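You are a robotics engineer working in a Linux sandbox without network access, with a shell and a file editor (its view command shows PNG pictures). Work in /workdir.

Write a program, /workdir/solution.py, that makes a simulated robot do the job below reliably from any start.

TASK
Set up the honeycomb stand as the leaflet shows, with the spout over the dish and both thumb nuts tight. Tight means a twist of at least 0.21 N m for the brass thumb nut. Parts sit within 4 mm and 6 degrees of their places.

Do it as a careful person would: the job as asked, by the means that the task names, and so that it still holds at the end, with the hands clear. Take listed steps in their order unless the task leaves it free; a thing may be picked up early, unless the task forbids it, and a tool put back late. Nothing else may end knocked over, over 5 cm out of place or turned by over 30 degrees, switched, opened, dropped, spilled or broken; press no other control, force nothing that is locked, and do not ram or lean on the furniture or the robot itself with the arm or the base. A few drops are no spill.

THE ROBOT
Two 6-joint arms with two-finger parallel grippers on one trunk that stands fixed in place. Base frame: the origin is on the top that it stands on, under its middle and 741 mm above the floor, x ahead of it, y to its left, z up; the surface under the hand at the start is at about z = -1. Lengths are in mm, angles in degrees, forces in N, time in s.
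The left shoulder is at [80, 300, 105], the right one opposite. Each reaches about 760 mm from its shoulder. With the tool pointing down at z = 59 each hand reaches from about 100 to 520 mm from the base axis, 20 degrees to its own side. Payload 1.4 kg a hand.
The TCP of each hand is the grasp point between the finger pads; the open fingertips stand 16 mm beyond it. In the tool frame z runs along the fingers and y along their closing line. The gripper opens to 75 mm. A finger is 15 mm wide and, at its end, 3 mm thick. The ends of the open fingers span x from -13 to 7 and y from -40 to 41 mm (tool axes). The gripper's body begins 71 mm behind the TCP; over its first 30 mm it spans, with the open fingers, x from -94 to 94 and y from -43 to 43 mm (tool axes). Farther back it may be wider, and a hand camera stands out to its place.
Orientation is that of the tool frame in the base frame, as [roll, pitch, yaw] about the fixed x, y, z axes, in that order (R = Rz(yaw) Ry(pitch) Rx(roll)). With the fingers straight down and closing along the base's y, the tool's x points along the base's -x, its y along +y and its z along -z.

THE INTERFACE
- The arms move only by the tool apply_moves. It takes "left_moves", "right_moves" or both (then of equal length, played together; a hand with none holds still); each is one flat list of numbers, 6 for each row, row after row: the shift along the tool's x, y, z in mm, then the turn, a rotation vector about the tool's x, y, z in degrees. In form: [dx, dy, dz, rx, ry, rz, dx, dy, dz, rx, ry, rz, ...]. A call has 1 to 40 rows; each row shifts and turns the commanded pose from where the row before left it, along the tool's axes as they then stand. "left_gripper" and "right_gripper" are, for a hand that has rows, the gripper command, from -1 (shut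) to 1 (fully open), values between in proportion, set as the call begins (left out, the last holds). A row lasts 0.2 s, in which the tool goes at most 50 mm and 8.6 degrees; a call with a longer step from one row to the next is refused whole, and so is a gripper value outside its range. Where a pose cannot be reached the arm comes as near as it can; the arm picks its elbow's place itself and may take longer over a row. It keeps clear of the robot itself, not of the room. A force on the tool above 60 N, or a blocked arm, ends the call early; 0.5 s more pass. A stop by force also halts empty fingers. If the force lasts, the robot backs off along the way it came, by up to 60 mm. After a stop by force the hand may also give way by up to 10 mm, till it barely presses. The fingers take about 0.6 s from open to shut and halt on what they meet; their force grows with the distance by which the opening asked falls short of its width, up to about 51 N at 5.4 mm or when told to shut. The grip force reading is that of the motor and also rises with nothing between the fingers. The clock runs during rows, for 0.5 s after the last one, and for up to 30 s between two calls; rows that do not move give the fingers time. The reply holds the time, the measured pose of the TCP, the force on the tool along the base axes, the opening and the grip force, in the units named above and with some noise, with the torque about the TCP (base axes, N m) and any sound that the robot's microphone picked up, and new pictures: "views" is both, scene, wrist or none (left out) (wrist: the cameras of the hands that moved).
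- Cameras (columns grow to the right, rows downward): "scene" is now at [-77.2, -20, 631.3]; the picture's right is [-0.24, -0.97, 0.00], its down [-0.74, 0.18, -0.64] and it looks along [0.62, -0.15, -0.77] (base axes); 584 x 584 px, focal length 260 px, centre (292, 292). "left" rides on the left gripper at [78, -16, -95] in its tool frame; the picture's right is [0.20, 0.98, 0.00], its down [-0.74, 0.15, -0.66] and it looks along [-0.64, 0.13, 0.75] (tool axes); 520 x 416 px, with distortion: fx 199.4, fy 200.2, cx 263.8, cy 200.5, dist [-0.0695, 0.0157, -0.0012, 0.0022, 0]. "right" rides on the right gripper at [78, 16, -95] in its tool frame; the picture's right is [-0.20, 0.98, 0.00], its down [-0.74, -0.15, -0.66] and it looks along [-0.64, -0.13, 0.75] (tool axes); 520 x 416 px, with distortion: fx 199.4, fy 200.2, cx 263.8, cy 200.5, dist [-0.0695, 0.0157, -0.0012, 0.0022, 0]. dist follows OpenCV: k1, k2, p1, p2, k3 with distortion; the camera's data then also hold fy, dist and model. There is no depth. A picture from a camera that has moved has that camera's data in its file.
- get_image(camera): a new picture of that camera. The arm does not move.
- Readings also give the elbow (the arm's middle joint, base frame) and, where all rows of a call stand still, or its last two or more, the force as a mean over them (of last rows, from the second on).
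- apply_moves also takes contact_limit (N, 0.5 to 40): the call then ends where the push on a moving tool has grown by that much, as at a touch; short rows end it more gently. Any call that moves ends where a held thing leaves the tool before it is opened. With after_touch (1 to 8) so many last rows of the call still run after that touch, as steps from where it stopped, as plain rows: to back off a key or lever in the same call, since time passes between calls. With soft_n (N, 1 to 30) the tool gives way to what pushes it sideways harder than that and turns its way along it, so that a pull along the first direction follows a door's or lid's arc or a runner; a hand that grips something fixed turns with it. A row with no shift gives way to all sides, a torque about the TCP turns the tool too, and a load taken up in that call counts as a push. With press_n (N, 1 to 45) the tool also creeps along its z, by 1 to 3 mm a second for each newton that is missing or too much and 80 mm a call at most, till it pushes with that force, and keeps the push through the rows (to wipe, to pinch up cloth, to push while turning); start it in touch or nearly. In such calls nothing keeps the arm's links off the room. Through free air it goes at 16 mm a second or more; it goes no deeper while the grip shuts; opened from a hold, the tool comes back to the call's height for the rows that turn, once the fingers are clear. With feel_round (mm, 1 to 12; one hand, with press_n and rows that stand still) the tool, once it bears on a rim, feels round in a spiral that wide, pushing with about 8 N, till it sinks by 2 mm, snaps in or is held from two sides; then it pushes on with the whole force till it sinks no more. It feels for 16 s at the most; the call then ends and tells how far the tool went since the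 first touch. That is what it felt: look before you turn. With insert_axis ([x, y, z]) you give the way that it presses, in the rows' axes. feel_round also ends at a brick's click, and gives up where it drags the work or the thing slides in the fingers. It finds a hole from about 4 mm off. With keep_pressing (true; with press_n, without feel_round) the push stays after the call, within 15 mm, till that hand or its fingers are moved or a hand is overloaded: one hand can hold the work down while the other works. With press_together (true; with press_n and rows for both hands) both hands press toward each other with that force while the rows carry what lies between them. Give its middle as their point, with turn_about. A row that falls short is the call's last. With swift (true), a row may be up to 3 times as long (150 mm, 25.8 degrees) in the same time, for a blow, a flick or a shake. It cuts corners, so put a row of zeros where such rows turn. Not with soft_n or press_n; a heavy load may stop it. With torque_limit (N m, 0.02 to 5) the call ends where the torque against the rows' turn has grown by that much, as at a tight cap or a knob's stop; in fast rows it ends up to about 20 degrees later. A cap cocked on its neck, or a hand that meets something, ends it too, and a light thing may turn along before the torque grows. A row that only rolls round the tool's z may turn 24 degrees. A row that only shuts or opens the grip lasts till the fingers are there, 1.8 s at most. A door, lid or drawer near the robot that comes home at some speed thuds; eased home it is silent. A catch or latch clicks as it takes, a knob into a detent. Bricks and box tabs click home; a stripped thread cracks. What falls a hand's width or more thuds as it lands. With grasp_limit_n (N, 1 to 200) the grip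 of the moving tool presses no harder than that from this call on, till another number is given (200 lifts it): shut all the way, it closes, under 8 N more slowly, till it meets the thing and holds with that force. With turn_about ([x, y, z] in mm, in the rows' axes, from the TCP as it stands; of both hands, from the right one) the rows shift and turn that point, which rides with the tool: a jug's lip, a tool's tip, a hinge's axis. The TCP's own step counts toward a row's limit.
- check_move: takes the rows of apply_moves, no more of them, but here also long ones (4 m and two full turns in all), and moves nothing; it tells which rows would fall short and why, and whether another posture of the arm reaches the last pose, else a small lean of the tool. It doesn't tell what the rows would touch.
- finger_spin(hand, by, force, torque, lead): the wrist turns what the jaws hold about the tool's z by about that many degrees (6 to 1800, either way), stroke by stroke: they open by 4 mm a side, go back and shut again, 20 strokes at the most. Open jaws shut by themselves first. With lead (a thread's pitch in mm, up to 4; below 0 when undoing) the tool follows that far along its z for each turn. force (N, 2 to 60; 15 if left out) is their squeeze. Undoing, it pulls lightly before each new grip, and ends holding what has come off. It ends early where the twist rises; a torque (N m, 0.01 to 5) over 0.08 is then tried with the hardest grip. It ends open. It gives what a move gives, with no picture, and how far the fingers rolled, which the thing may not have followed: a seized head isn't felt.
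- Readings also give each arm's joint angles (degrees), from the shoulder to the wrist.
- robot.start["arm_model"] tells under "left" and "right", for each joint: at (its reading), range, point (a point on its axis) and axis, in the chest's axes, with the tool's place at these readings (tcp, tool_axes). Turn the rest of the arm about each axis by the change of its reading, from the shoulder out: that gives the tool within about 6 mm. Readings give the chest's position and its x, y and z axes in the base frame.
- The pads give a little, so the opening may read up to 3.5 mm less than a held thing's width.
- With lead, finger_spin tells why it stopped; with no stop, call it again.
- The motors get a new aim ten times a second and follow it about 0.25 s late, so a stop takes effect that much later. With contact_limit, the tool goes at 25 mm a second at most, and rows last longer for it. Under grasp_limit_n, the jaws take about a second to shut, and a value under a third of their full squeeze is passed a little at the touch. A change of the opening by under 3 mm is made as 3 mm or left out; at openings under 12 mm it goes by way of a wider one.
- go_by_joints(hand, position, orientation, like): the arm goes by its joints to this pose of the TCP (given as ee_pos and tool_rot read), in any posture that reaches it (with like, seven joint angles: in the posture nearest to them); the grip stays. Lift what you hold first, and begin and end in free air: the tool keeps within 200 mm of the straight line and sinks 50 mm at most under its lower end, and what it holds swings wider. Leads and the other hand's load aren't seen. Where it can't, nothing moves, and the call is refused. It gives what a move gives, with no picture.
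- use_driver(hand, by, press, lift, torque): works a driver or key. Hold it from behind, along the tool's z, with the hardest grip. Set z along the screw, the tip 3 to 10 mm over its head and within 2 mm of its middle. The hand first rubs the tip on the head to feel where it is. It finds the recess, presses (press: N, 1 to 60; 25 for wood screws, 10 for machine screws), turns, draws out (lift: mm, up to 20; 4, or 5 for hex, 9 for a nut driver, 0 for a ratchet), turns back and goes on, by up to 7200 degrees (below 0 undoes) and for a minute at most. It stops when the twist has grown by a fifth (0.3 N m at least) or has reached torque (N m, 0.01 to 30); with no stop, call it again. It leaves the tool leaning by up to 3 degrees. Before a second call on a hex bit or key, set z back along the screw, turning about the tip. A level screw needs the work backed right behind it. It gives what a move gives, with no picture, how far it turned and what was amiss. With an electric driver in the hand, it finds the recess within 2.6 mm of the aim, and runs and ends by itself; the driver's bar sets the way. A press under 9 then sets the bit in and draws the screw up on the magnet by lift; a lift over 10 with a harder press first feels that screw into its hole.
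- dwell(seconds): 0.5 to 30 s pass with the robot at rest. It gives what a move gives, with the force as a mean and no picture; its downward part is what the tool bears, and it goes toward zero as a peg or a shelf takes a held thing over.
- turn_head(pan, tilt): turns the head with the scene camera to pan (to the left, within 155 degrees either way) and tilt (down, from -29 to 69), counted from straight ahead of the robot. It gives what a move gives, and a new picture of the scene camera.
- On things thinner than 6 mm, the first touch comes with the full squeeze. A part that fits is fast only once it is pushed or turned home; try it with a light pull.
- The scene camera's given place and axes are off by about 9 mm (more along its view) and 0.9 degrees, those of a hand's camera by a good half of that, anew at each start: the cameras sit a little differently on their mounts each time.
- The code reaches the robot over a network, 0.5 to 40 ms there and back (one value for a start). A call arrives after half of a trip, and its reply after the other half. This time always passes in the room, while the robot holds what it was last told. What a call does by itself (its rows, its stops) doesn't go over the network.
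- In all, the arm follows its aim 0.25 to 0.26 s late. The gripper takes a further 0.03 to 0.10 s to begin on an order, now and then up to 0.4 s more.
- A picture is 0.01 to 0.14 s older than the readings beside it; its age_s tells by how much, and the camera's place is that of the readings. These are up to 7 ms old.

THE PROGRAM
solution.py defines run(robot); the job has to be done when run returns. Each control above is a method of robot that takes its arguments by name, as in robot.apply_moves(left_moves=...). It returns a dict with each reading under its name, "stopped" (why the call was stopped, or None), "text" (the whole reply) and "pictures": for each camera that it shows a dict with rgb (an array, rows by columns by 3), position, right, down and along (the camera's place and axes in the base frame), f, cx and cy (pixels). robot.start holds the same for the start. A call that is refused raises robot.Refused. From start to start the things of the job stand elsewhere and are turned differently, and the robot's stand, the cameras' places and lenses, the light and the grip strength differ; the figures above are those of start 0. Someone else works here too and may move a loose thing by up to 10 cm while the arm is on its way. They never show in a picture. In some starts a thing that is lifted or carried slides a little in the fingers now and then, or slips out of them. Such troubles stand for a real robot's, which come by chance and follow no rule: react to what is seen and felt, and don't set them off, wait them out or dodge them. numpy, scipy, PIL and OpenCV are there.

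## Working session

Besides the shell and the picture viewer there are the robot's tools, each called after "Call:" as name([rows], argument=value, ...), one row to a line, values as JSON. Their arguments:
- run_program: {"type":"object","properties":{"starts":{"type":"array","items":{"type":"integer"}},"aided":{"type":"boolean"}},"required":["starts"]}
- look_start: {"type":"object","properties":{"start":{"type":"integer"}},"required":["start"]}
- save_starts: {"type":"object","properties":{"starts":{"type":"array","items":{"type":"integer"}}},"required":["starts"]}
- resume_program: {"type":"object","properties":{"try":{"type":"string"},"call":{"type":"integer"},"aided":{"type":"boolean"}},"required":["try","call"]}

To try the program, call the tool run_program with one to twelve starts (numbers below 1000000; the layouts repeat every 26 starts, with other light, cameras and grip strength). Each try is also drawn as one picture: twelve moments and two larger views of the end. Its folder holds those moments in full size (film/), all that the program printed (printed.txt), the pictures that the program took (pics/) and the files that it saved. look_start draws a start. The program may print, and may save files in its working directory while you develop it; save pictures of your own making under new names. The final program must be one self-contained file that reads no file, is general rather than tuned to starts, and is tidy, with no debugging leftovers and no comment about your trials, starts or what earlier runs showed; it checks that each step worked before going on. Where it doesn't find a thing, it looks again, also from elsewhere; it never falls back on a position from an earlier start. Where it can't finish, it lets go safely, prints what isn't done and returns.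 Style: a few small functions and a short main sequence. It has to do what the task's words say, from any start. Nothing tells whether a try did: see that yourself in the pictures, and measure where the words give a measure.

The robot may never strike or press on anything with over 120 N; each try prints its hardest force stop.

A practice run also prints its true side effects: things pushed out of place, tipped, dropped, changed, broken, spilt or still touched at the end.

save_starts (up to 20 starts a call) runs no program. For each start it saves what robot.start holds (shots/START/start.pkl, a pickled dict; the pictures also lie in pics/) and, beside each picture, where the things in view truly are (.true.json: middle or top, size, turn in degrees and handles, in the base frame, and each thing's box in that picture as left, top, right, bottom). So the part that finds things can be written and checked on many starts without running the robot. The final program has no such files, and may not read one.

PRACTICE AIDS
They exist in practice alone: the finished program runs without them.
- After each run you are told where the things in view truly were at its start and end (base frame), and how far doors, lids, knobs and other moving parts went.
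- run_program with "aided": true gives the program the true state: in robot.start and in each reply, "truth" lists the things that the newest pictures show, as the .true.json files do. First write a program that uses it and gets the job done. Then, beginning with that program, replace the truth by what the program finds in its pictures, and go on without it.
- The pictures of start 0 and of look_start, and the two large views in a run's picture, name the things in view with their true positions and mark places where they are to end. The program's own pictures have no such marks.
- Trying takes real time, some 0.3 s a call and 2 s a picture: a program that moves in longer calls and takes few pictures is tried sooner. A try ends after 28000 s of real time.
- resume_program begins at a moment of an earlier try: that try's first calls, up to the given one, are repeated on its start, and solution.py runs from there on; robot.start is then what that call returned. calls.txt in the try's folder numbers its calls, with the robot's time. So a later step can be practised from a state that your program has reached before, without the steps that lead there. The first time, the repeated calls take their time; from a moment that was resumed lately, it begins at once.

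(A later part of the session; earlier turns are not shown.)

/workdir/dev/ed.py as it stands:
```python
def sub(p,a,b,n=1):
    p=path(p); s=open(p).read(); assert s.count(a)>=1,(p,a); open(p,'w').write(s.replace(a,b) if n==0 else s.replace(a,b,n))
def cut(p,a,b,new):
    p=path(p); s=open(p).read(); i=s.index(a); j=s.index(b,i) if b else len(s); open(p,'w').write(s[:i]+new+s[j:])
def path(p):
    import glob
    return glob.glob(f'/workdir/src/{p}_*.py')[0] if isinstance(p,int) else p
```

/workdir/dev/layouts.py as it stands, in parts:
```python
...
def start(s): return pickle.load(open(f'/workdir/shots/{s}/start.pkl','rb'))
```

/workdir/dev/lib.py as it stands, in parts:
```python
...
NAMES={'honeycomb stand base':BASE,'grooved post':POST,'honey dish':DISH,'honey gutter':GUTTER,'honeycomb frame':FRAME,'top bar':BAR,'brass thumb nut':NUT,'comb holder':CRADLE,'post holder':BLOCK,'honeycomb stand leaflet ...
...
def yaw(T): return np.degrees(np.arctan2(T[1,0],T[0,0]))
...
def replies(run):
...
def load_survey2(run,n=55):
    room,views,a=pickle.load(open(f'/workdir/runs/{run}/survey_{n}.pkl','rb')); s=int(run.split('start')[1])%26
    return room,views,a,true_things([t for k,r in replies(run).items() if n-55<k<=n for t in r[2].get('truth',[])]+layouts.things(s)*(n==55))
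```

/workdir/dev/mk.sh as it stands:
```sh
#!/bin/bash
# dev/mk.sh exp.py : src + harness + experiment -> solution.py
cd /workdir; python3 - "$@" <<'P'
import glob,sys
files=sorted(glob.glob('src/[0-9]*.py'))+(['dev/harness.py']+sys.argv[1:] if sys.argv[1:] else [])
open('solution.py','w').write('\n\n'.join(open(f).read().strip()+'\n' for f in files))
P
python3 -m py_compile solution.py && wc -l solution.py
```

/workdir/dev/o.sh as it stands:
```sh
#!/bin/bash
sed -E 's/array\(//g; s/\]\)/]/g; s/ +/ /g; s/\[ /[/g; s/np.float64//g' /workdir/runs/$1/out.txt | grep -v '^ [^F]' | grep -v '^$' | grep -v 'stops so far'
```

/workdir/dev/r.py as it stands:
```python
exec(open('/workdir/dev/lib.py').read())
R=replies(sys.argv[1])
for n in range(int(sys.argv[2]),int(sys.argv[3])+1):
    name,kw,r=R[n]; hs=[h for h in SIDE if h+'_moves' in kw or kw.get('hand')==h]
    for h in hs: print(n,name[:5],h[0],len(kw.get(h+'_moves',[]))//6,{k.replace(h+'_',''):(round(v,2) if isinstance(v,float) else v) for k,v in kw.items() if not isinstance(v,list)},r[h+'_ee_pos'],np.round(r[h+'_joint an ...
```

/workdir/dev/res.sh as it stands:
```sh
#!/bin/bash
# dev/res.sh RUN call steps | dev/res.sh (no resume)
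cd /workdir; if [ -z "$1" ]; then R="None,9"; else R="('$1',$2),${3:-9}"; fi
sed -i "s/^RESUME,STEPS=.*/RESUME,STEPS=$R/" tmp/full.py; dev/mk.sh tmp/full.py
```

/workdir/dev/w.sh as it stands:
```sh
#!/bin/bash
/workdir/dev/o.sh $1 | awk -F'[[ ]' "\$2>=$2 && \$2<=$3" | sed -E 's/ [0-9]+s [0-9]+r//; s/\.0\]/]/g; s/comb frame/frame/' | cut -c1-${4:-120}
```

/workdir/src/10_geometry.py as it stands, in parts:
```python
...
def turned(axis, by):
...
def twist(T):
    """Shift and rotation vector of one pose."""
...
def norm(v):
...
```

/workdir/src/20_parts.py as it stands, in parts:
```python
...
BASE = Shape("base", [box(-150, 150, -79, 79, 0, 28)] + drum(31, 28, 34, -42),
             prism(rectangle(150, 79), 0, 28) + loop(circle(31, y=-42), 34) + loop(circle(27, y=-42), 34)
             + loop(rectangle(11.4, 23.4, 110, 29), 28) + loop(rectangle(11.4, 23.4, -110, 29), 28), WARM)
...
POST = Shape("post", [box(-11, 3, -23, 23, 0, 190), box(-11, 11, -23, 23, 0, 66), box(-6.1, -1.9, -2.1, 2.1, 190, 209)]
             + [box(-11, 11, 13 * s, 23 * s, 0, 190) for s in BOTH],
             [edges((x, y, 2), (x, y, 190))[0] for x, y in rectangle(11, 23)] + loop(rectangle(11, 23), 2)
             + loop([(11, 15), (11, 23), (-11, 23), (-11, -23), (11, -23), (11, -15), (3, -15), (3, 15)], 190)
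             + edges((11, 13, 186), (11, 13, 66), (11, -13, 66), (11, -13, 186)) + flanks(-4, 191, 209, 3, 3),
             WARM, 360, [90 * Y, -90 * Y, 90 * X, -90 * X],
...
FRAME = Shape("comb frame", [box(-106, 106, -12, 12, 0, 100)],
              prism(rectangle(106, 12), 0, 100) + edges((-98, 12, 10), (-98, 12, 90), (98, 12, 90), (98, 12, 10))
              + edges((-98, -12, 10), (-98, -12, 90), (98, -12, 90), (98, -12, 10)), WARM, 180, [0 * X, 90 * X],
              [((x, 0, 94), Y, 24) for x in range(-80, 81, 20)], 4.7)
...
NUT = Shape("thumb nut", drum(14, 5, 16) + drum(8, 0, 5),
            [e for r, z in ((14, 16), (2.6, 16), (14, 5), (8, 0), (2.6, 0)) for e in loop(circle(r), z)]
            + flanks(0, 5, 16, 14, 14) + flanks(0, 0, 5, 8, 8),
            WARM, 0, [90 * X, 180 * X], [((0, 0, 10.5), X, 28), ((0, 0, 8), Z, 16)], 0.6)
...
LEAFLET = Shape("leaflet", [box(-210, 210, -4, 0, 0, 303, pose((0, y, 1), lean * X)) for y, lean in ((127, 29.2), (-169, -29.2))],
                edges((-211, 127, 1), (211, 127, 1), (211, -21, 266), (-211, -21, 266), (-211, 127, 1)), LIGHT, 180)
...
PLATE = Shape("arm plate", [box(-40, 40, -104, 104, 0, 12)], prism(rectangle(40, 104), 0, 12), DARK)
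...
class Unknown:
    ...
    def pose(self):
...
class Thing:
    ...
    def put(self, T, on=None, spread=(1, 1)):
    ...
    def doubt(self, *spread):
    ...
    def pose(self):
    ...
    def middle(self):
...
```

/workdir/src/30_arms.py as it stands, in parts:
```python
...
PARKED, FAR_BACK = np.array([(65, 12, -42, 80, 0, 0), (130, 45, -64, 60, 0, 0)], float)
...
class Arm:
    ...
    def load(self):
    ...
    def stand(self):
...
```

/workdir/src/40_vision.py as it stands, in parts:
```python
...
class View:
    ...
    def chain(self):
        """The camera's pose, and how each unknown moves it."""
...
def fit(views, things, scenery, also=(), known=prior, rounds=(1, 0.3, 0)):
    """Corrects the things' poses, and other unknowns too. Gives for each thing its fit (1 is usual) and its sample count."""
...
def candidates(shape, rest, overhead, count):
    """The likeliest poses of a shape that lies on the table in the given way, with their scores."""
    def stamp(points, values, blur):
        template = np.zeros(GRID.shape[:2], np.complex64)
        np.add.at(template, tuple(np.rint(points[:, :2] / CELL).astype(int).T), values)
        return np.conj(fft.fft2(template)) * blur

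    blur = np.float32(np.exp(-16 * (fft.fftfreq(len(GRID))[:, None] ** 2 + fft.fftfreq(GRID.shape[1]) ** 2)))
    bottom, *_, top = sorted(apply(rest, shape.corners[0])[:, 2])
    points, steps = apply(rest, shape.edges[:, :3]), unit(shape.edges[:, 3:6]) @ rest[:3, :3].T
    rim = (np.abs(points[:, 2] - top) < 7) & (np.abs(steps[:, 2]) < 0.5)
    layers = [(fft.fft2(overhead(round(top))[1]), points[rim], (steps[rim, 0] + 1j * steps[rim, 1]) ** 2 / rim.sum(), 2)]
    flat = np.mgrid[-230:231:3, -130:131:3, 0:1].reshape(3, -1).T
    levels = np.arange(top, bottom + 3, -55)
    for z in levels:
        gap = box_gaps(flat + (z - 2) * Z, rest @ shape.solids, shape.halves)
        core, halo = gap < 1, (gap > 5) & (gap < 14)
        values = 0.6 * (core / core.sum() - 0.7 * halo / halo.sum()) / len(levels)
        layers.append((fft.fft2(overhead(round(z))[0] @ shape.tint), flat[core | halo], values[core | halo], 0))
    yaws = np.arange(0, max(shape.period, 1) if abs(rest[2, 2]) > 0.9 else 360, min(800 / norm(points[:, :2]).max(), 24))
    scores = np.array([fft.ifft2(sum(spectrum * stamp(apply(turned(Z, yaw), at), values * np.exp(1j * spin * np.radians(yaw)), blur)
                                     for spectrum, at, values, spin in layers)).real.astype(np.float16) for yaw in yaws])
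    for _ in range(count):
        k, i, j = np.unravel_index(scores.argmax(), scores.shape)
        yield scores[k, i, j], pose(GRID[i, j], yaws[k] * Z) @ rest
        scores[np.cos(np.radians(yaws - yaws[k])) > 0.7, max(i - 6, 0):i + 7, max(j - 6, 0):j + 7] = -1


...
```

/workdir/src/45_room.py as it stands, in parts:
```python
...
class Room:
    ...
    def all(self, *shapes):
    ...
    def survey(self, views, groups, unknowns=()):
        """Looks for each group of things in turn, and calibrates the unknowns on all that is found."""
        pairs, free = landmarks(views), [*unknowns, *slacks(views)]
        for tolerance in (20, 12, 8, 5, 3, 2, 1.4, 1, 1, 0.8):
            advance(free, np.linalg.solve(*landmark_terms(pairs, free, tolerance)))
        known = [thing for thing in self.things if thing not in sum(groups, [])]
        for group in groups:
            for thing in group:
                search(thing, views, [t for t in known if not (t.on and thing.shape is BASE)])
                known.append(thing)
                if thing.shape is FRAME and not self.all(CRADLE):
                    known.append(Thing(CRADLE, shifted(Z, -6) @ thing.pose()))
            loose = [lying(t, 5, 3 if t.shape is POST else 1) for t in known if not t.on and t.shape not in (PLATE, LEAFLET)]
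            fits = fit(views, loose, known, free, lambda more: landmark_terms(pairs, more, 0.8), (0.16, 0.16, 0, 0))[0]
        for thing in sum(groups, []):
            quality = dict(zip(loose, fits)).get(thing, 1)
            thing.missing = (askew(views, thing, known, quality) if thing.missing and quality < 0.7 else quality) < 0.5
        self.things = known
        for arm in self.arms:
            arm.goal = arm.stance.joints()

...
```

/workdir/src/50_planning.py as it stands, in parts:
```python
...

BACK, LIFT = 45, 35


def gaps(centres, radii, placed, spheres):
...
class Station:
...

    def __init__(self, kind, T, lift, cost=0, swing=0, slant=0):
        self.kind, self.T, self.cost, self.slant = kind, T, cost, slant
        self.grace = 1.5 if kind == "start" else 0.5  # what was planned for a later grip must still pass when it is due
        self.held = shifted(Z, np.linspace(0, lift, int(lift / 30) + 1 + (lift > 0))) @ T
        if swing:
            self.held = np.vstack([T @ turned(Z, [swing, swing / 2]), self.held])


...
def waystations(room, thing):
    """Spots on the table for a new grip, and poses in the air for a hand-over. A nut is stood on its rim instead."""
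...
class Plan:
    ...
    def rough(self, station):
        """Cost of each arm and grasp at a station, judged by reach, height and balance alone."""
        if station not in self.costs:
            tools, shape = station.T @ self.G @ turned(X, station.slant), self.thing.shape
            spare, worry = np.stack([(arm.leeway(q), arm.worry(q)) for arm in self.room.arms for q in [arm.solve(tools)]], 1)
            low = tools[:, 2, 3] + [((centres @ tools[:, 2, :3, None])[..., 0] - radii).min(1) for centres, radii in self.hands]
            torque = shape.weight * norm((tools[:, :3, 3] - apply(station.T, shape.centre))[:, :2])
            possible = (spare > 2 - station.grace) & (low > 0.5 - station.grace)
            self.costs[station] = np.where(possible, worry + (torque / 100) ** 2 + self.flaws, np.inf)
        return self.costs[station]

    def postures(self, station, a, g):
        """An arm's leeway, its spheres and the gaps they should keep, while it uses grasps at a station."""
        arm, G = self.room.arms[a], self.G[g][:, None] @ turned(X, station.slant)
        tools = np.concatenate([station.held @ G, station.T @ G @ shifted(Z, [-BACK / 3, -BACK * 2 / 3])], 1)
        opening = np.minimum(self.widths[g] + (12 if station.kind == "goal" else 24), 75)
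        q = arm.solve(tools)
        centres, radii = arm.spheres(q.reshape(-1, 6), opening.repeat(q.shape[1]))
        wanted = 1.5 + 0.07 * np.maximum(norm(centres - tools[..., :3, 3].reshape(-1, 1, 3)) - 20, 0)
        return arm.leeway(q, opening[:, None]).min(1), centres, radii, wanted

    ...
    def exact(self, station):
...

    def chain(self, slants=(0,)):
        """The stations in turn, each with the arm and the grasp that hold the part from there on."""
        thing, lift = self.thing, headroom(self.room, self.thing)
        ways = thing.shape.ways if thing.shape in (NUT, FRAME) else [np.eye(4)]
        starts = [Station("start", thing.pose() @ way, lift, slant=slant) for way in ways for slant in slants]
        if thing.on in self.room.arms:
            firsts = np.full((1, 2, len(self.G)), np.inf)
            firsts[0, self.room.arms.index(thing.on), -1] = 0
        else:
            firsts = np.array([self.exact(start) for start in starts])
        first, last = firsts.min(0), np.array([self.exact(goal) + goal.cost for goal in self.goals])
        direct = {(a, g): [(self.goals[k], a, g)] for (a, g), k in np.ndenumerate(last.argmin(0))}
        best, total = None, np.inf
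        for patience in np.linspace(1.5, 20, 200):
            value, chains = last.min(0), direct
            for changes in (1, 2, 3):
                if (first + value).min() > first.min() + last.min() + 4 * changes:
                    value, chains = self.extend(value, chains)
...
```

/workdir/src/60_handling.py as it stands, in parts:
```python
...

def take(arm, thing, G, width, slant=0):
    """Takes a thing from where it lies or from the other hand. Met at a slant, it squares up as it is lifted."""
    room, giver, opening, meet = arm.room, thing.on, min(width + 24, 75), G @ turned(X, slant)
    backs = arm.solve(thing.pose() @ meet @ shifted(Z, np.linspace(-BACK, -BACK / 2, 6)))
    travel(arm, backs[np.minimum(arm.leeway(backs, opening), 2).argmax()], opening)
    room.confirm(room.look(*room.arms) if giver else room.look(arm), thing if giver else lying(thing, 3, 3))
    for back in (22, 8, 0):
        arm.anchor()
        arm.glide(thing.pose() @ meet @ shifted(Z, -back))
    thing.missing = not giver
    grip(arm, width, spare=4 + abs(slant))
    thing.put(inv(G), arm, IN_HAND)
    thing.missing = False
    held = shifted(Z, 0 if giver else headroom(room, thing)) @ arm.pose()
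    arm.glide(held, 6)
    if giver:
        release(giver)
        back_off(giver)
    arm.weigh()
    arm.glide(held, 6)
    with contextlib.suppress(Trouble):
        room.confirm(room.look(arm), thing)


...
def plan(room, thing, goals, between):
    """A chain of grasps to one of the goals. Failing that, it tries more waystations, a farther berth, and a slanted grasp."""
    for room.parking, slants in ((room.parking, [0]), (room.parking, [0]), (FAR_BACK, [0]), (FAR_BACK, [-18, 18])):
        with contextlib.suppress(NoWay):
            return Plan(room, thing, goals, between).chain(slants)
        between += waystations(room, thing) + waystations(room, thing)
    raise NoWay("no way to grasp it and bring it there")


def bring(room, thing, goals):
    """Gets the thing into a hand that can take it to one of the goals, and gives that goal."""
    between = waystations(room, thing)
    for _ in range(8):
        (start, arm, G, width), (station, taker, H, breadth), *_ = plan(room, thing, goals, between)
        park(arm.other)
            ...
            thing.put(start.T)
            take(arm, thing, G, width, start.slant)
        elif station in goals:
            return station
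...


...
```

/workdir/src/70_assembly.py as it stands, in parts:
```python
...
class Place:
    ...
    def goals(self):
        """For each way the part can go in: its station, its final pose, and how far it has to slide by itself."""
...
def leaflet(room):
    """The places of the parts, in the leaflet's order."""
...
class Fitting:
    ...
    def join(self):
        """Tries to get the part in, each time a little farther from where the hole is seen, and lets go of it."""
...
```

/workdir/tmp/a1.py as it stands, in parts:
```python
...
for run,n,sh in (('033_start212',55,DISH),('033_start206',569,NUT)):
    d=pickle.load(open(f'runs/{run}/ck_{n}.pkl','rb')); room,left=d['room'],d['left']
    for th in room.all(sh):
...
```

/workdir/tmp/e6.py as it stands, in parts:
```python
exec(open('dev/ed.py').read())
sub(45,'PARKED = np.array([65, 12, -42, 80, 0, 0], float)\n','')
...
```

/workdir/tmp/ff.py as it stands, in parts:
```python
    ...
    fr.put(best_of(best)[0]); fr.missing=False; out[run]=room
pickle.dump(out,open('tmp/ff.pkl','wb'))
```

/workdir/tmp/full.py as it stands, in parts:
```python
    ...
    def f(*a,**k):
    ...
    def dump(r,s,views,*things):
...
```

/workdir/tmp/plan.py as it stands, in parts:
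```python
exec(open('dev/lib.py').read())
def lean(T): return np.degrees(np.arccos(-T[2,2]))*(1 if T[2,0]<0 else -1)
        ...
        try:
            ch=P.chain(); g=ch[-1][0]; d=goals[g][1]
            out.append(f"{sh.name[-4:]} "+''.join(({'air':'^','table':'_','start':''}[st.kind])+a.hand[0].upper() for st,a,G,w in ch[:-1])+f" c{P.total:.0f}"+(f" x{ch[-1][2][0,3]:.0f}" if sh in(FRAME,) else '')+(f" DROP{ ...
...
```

```bash
cd /workdir && cat > tmp/e.py <<'E'
exec(open('dev/ed.py').read())
sub(40,'bottom + 3, -55','bottom + 10.5, -55')
sub(50,'''swing=0, slant=0):
        self.kind, self.T, self.cost, self.slant = kind, T, cost, slant
''','''swing=0, skew=np.eye(4)):
        self.kind, self.T, self.cost, self.skew = kind, T, cost, skew
''')
sub(50,'self.G @ turned(X, station.slant)','self.G @ station.skew')
sub(50,'self.G[g][:, None] @ turned(X, station.slant)','self.G[g][:, None] @ station.skew')
sub(50,'def chain(self, slants=(0,)):','def chain(self, skews):')
sub(50,'''lift, slant=slant) for way in ways for slant in slants]''','''lift, norm(twist(skew)) / 4, skew=skew) for way in ways for skew in skews]''')
sub(50,'[self.exact(start) for start in starts]','[self.exact(start) + start.cost for start in starts]')
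sub(50,'''BACK, LIFT = 45, 35
''','''BACK, LIFT = 45, 35
SQUARE, SKEWED = [np.eye(4)], [pose(aside * Y, slant * X) for aside in (-6, 0, 6) for slant in (-28, -14, 0, 14, 28)]
''')
sub(50,'if thing.shape in (NUT, FRAME) else [np.eye(4)]','if thing.shape in (NUT, FRAME) else SQUARE')
sub(60,'''and a slanted grasp."""
    for room.parking, slants in ((room.parking, [0]), (room.parking, [0]), (FAR_BACK, [0]), (FAR_BACK, [-18, 18])):''',
'''and a skewed grasp."""
    for parking, skews in ((room.parking, SQUARE), (room.parking, SQUARE), (FAR_BACK, SQUARE), (FAR_BACK, SKEWED)):
        room.parking = parking''')
sub(60,'.chain(slants)','.chain(skews)')
sub(60,'start.slant)','start.skew)')
sub(60,'''width, slant=0):
    """Takes a thing from where it lies or from the other hand. Met at a slant, it squares up as it is lifted."""
    room, giver, opening, meet = arm.room, thing.on, min(width + 24, 75), G @ turned(X, slant)''','''width, skew=np.eye(4)):
    """Takes a thing from where it lies or from the other hand. Met askew, it squares up as it is lifted."""
    room, giver, opening = arm.room, thing.on, min(width + 24, 75)''')
s=open('src/60_handling.py').read().replace('@ meet @','@ G @ skew @').replace('spare=4 + abs(slant)','spare=4 + abs(twist(skew)[3])'); open('src/60_handling.py','w').write(s)
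E
python3 tmp/e.py; sed -i 's/P.chain()/P.chain(SQUARE)/' tmp/plan.py; sed -i 's/lambda r,arm,t,g,w:log(. took.,arm.hand/lambda r,arm,t,g,w,k=np.eye(4):log(" took",brief(twist(k)[[1,3]])*int(norm(twist(k))>0),arm.hand/' tmp/full.py; grep -n took tmp/full.py; cat > tmp/ff3.py <<'E'
exec(open('dev/lib.py').read())
for run,n in [a.split('/') for a in sys.argv[1:]]:
    room,views,a=pickle.load(open(f'runs/{run}/survey_{n}.pkl','rb'))
    t0=time.time(); room.survey(views,*a)
    tr=[t for k,r in replies(run).items() if int(n)-45<k<=int(n) for t in r[2].get('truth',[])]
    for fr in a[0][0]:
        print(run,fr.shape.name,'survey',round(time.time()-t0),fr.middle().round(),round(np.degrees(np.arccos(fr.pose()[2,2]*.99999))),fr.missing,{(*t['centre'],t['tilt']) for t in tr if NAMES.get(t['name']) is fr.shape},flush=True)
        if os.environ.get('NOPLAN'): continue
        for arm in room.arms: arm.mishaps=[]
        room.parking=PARKED; place=[p for p in leaflet(room) if p.shape is fr.shape and not any(norm(t.middle()-p.middle())<10 for t in room.stand())][0]; t0=time.time()
        try: ch=plan(room,fr,list(place.goals()),waystations(room,fr)); print('  ',twist(ch[0][0].skew)[[1,3]],[(s.kind,a.hand,G[:3,3].round()) for s,a,G,w in ch],round(time.time()-t0))
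        except Trouble: print('  FAIL',round(time.time()-t0))
E
(python3 tmp/ff3.py 037_start208/353 029_start125/299 & python3 tmp/ff3.py 037_start204/295 033_start217/189; wait)
```

```text
31:    wrap(G,'take',lambda r,arm,t,g,w,k=np.eye(4):log(" took",brief(twist(k)[[1,3]])*int(norm(twist(k))>0),arm.hand,arm.opening,brief(twist(inv(t.local()))[:3])))
037_start208 comb frame survey 18 [337. 231.  40.] 90 False {(334.0, 233.0, 37.0, 87)}
037_start204 post survey 34 [ 592. -112.   23.] 90 False {(381.0, -45.0, 108.0, 0), (587.0, -107.0, 17.0, 90)}
   [ -6. -14.] [('start', 'left', array([80.,  0., 94.])), ('air', 'right', array([-20.,   0.,  94.])), ('goal', 'right', array([-20.,   0.,  94.]))] 8
029_start125 comb frame survey 23 [567. 197.  27.] 70 False {(565.0, 198.0, 23.0, 110)}
   [ 6. 28.] [('start', 'left', array([  3.,   0., 103.])), ('table', 'right', array([-20.,   0.,  94.])), ('goal', 'right', array([-20.,   0.,  94.]))] 10
   [ -6. -14.] [('start', 'right', array([ 0.,  0., 52.])), ('air', 'left', array([  0., -13., 130.])), ('goal', 'left', array([  0., -13., 130.]))] 7
033_start217 post survey 27 [352. 225.  11.] 90 False {(384.0, -76.0, 113.0, 0), (332.0, 226.0, 11.0, 90)}
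   [0. 0.] [('start', 'left', array([-10.,   0.,  15.])), ('air', 'right', array([  0., -13.,  90.])), ('goal', 'right', array([  0., -13.,  90.]))] 1
```

```bash
cd /workdir && ls runs/029_start125 | grep ck_ | sort -t_ -k2 -n | tr '\n' ' ' | cut -c1-150; cat > tmp/a.py <<'E'
exec(open('dev/lib.py').read())
R=pickle.load(open('tmp/ff.pkl','rb'))
for run,n in (('037_start208',447),('029_start125',393)):
    d=pickle.load(open(f'runs/{run}/ck_{n}.pkl','rb')); d['room'].all(FRAME)[0].put(R[run].all(FRAME)[0].pose()); print([(p.shape.name,p.thing and p.thing.shape.name) for p in d['left']], vars(d['room']).keys(), vars(d['room'].arms[0]).keys())
    pickle.dump(d,open(f'tmp/ck_{n}.pkl','wb'))
E
python3 tmp/a.py; dev/res.sh ../tmp 447 1
```

```text
ck_55.pkl ck_84.pkl ck_149.pkl ck_186.pkl ck_232.pkl ck_393.pkl ck_395.pkl 
[('comb frame', 'comb frame'), ('top bar', None), ('thumb nut', None), ('thumb nut', None)] dict_keys(['head', 'parking', 'busy', 'arms', 'things']) dict_keys(['room', 'hand', 'seat', 'foot', 'offsets', 'mount', 'slack', 'aim', 'goal', 'command', 'stance', 'trim', 'mishaps', 'read', 'opening'])
[('comb frame', 'comb frame'), ('top bar', None), ('thumb nut', None), ('thumb nut', None)] dict_keys(['head', 'parking', 'busy', 'arms', 'things']) dict_keys(['room', 'hand', 'seat', 'foot', 'offsets', 'mount', 'slack', 'aim', 'goal', 'command', 'stance', 'trim', 'mishaps', 'read', 'opening'])
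1847 solution.pysed: -e expression #1, char 38: unknown option to 's'
```

```bash
cd /workdir && sed -i 's#"s/^RESUME,STEPS=.\*/RESUME,STEPS=$R/"#"s|^RESUME,STEPS=.*|RESUME,STEPS=$R|"#' dev/res.sh && dev/res.sh ../tmp 447 1 && tail -1 solution.py
```

```text
1847 solution.py
RESUME,STEPS=('../tmp',447),1
```

Call:
resume_program(try="037_start208", call=447, aided=true)

```text
start 208: the program ran to its end; ended at 1457 s after 65 calls; force stops 0; side effects: none; picture: runs/038_start208/film.png
truly, at the start (base frame, mm): honeycomb stand base middle [355.0, -46.0, 16.0], turned -95.0 degrees; grooved post middle [194.0, -52.0, 103.0], turned 42.0 degrees; grooved post middle [498.0, 86.0, 103.0], turned 177.0 degrees; honey dish middle [206.0, -301.0, 16.0], turned 80.0 degrees; honey gutter middle [231.0, -492.0, 10.0], turned -60.0 degrees; honeycomb frame middle [435.0, 262.0, 55.0], turned -93.0 degrees; top bar middle [492.0, -390.0, 5.0], turned 136.0 degrees; brass thumb nut middle [502.0, -17.0, 7.0], turned 103.0 degrees; brass thumb nut middle [113.0, -100.0, 7.0], turned -180.0 degrees; comb holder middle [435.0, 262.0, 10.0], turned -93.0 degrees; post holder middle [272.0, 238.0, 13.0], turned -85.0 degrees; honeycomb stand leaflet middle [641.0, -6.0, 131.0], turned -84.0 degrees
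truly, at the end (base frame, mm): honeycomb stand base middle [355.0, -46.0, 16.0], turned -95.0 degrees; grooved post middle [374.0, -159.0, 112.0], turned 85.0 degrees; grooved post middle [393.0, 60.0, 112.0], turned -95.0 degrees; honey dish middle [314.0, -42.0, 43.0], turned 62.0 degrees; honey gutter middle [363.0, -48.0, 84.0], turned -95.0 degrees; honeycomb frame middle [385.0, -48.0, 146.0], turned -95.0 degrees; top bar middle [492.0, -390.0, 5.0], turned 136.0 degrees; brass thumb nut middle [502.0, -17.0, 7.0], turned 103.0 degrees; brass thumb nut middle [113.0, -100.0, 7.0], turned -180.0 degrees
```

```bash
cd /workdir && dev/w.sh 038_start208 0 999 160; python3 dev/r.py 038_start208 452 460 | cut -c1-170; dev/res.sh ../tmp 393 1
```

```text
[447] checkpoint frame
[451] conf frame 1 [1.3] [-2.3 0.6 0] 1.5
[458] conf frame 1 [1.3] [-4.2 0.9 6.8] 3.9
[458] took [-6.0 -14] left 23.9 [-81.4 -0.4 96.9]
[465] conf frame 2 [1] [-3.9 -0.4 4.5] 3.8
[475] conf frame 1 [1.2] [0.5 1.2 -0.4] 1.3
[475] took right 23.9 [20.2 0.9 93.8]
[488] conf base 4 [1] [-3.1 0.4 0] 0.2
[488] conf frame 4 [1.1] [-0.1 0.1 0] 0.2
[490] settled [-0.5 0.1 120.6] [-0.6 30.1 266]y0t0
[503] conf base 2 [1] [-0.6 -0.1 0] 0.2
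[503] conf frame 2 [1] [-0.8 -0.5 2] 1.8
[503] IN [-1.6 1.0 0.1] [-0.5 29.1 147]y0t1 
[507] insp 2 1.0 [-2.1 1.1 0.0 -0.6 -0.2 -0.3] [-0.6 30.1 147]y0t0
[512] FINAL dish [-0.4 -41.2 44]y157t0 | post [110.9 28.8 113]y-180t0 [-108.9 28.6 113]y0t0 | tter [1.3 8.1 85]y0t0 | rame [-0.6 30.1 147]y0t0 | bar | nut 
452 apply l 3 {} [306.0, 329.8, 45.2] [-47, 12, 0, 143, 26, 19, 11] F [0.1, -2.2, 0.6] w 47.8 0.2  
453 apply l 2 {} [319.2, 324.0, 41.3] [-44, 12, 0, 145, 13, 20, 22] F [0.8, 2.6, -0.6] w 47.8 0.0  
454 apply l 2 {} [325.4, 319.7, 39.9] [-42, 11, 0, 147, 6, 20, 28] F [0.3, 0.2, 0.2] w 47.8 0.0  
455 apply l 1 {'grasp_limit_n': 200, 'gripper': -1.0} [325.5, 317.3, 48.6] [-42, 11, 0, 148, 4, 17, 29] F [-0.3, 0.8, 0.9] w 23.9 51.3  
456 apply l 8 {} [325.8, 317.4, 80.0] [-42, 3, 0, 145, 14, 18, 29] F [0.0, 1.6, -6.0] w 23.9 50.4  
457 apply l 1 {} [324.9, 317.3, 81.3] [-42, 3, 0, 145, 15, 18, 29] F [-0.1, -0.3, -4.0] w 23.9 50.6  
458 apply l 1 {'views': 'wrist'} [324.8, 317.0, 81.3] [-42, 3, 0, 145, 15, 18, 29] F [0.6, -0.1, -5.4] w 23.9 50.8  
459 apply l 23 {} [459.1, 255.1, 298.1] [-3, -9, 0, 93, 46, 83, 91] F [-1.7, 0.4, -7.6] w 23.9 50.8  
460 apply l 22 {} [377.8, 16.1, 389.0] [41, 2, 0, 62, 56, 102, 63] F [1.6, -2.0, -1.6] w 23.9 50.8  
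1847 solution.py
```

Call:
resume_program(try="029_start125", call=393, aided=true)

```text
start 125: the program ran to its end; ended at 1290 s after 75 calls; force stops 0; side effects: none; picture: runs/039_start125/film.png
truly, at the start (base frame, mm): honeycomb stand base middle [291.0, -58.0, 12.0], turned 9.0 degrees; grooved post middle [182.0, 121.0, 100.0], turned 19.0 degrees; grooved post middle [222.0, 358.0, 100.0], turned -51.0 degrees; honey dish middle [285.0, -362.0, 12.0], turned 21.0 degrees; honey gutter middle [509.0, -430.0, 6.0], turned -79.0 degrees; honeycomb frame middle [505.0, 201.0, 51.0], turned -101.0 degrees; top bar middle [390.0, -370.0, 1.0], turned -85.0 degrees; brass thumb nut middle [144.0, -283.0, 3.0], turned -162.0 degrees; brass thumb nut middle [134.0, -202.0, 3.0], turned 34.0 degrees; post holder middle [353.0, 258.0, 9.0], turned -94.0 degrees; comb holder middle [505.0, 201.0, 6.0], turned -101.0 degrees; honeycomb stand leaflet middle [665.0, -44.0, 128.0], turned -96.0 degrees
truly, at the end (base frame, mm): honeycomb stand base middle [291.0, -58.0, 12.0], turned 9.0 degrees; grooved post middle [395.0, -12.0, 109.0], turned -171.0 degrees; grooved post middle [178.0, -45.0, 109.0], turned 9.0 degrees; honey dish middle [296.0, -98.0, 39.0], turned 83.0 degrees; honey gutter middle [289.0, -49.0, 81.0], turned 9.0 degrees; honeycomb frame middle [286.0, -28.0, 142.0], turned -171.0 degrees; top bar middle [390.0, -370.0, 1.0], turned -85.0 degrees; brass thumb nut middle [144.0, -283.0, 3.0], turned -162.0 degrees; brass thumb nut middle [134.0, -202.0, 3.0], turned 34.0 degrees
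```

```bash
cd /workdir && cat > tmp/ff4.py <<'E'
exec(open('dev/lib.py').read())
fs=[]
for d in sorted(glob.glob('runs/02[89]_*')+glob.glob('runs/03[037]_*')):
    ns=sorted(int(f.split('_')[-1][:-4]) for f in glob.glob(d+'/survey_*.pkl'))
    ns=[n for n,m in zip(ns[1:],ns) if n-m>48][:2]; fs+=[(d[5:],n) for n in ns]
for run,n in fs[int(sys.argv[1])::2]:
    room,views,a=pickle.load(open(f'runs/{run}/survey_{n}.pkl','rb'))
    room.survey(views,*a)
    tr=[t for k,r in replies(run).items() if int(n)-45<k<=int(n) for t in r[2].get('truth',[])]
    def err(fr): return min([norm((fr.middle()-t['centre'])*(1,1,.5)) for t in tr if NAMES.get(t['name']) is fr.shape]or[-1])
    loose=[t.doubt(.1,.1) for t in room.things if not t.on and t.shape not in (PLATE,LEAFLET)]; q=fit(views,loose,room.things,rounds=[0])[0]
    print(run[:4]+run[9:],n,' '.join(f"{'*'*(t in a[0][0])}{t.shape.name[-4:]} {v:.2f} e{err(t):.0f}{' MISSING'*bool(t.missing)}" for t,v in zip(loose,q) if t in a[0][0] or v<.7 or err(t)>15),flush=True)
E
(python3 tmp/ff4.py 0 > tmp/s0.txt 2>&1 & python3 tmp/ff4.py 1 > tmp/s1.txt 2>&1; wait); cat tmp/s0.txt tmp/s1.txt | sort
```

```text
028_102 267  bar 0.68 e4 *tter 0.87 e5
028_104 214 *tter 0.91 e3
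028_105 436 * nut 1.32 e9
028_115 218 *tter 1.20 e6
028_99 120 * nut 1.29 e3
028_99 425 * nut 1.45 e3
029_109 217 *tter 1.07 e5
029_110 201 *post 0.74 e6
029_114 308 *tter 0.91 e9
029_117 268  bar 0.70 e6 *tter 1.14 e4
029_117 332  bar 0.69 e6 *tter 1.14 e5
029_118 112 *dish 1.55 e4
029_119 318 *rame 1.01 e2
029_119 596 * nut 1.29 e3
029_121 259 *tter 1.26 e4
029_122 524 * nut 1.13 e4
029_125 299 *rame 1.10 e3
030_123 214 *tter 1.04 e7
030_123 279 *tter 0.95 e5
030_124 338 * bar 0.94 e-1
030_124 592 * nut 1.25 e4
030_127 300 *rame 1.19 e4
030_127 460 * nut 0.71 e3
030_131 219 *tter 1.15 e10
030_136 163 *post 1.10 e8
030_136 516 * nut 1.28 e8
030_146 112 *dish 1.49 e7
030_146 363 *tter 1.22 e7
033_206 348 *rame 1.10 e4
033_206 458 * bar 0.91 e5
033_210 426 * nut 1.19 e6
033_211 442 * nut 1.59 e4
033_212 320 *tter 1.01 e6
033_217 189 *post 1.02 e20
033_219 335 * bar 0.77 e7
037_201 112 *dish 1.30 e4
037_204 295 base 0.17 e30 lder 0.68 e8 *post 0.65 e8
037_204 397 base 0.19 e27 *post 0.63 e8
037_208 219 lder 0.69 e5 *tter 1.04 e5
037_208 353 *rame 0.97 e4
037_213 111 *dish 1.11 e8
037_215 375 * bar 0.83 e6
037_215 602 * nut 1.31 e6
037_216 370 * nut 1.21 e-1
037_216 595 * nut 1.15 e8
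037_232 444 * nut 1.19 e3
```

```bash
cd /workdir && cat > tmp/e.py <<'E'
exec(open('dev/ed.py').read())
sub(45,'        for thing in sum(groups, []):\n','        for thing in dict.fromkeys(sum(groups, self.all(BASE))):\n')
sub(45,'calibrates the unknowns on all that is found."""','calibrates the unknowns on all that is found. The base is checked each time."""')
E
python3 tmp/e.py; cat > tmp/a.py <<'E'
exec(open('dev/lib.py').read())
room,views,a=pickle.load(open('runs/037_start204/survey_295.pkl','rb'))
for _ in range(2):
    room.survey(views,[[t for t in room.things if t.missing]]); print([(t.shape.name,t.middle().round(),round(yaw(t.pose())),t.missing) for t in room.all(BASE,POST)])
print({(*t['centre'],t['yaw'],t['tilt']) for k,r in replies('037_start204').items() if 250<k<=295 for t in r[2].get('truth',[]) if 'base' in t['name']})
E
python3 tmp/a.py; dev/res.sh
```

```text
[('base', array([392.,  95.,  16.]), -103, np.True_), ('post', array([395., -18., 113.]), 77, False), ('post', array([ 592., -112.,   23.]), -109, np.False_)]
[('post', array([387., -49., 113.]), 65, False), ('post', array([ 593., -112.,   23.]), -109, np.False_), ('base', array([406.,  63.,  17.]), -115, np.False_)]
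{(401.0, 67.0, 11.0, -115.0, 0)}
1847 solution.py
```

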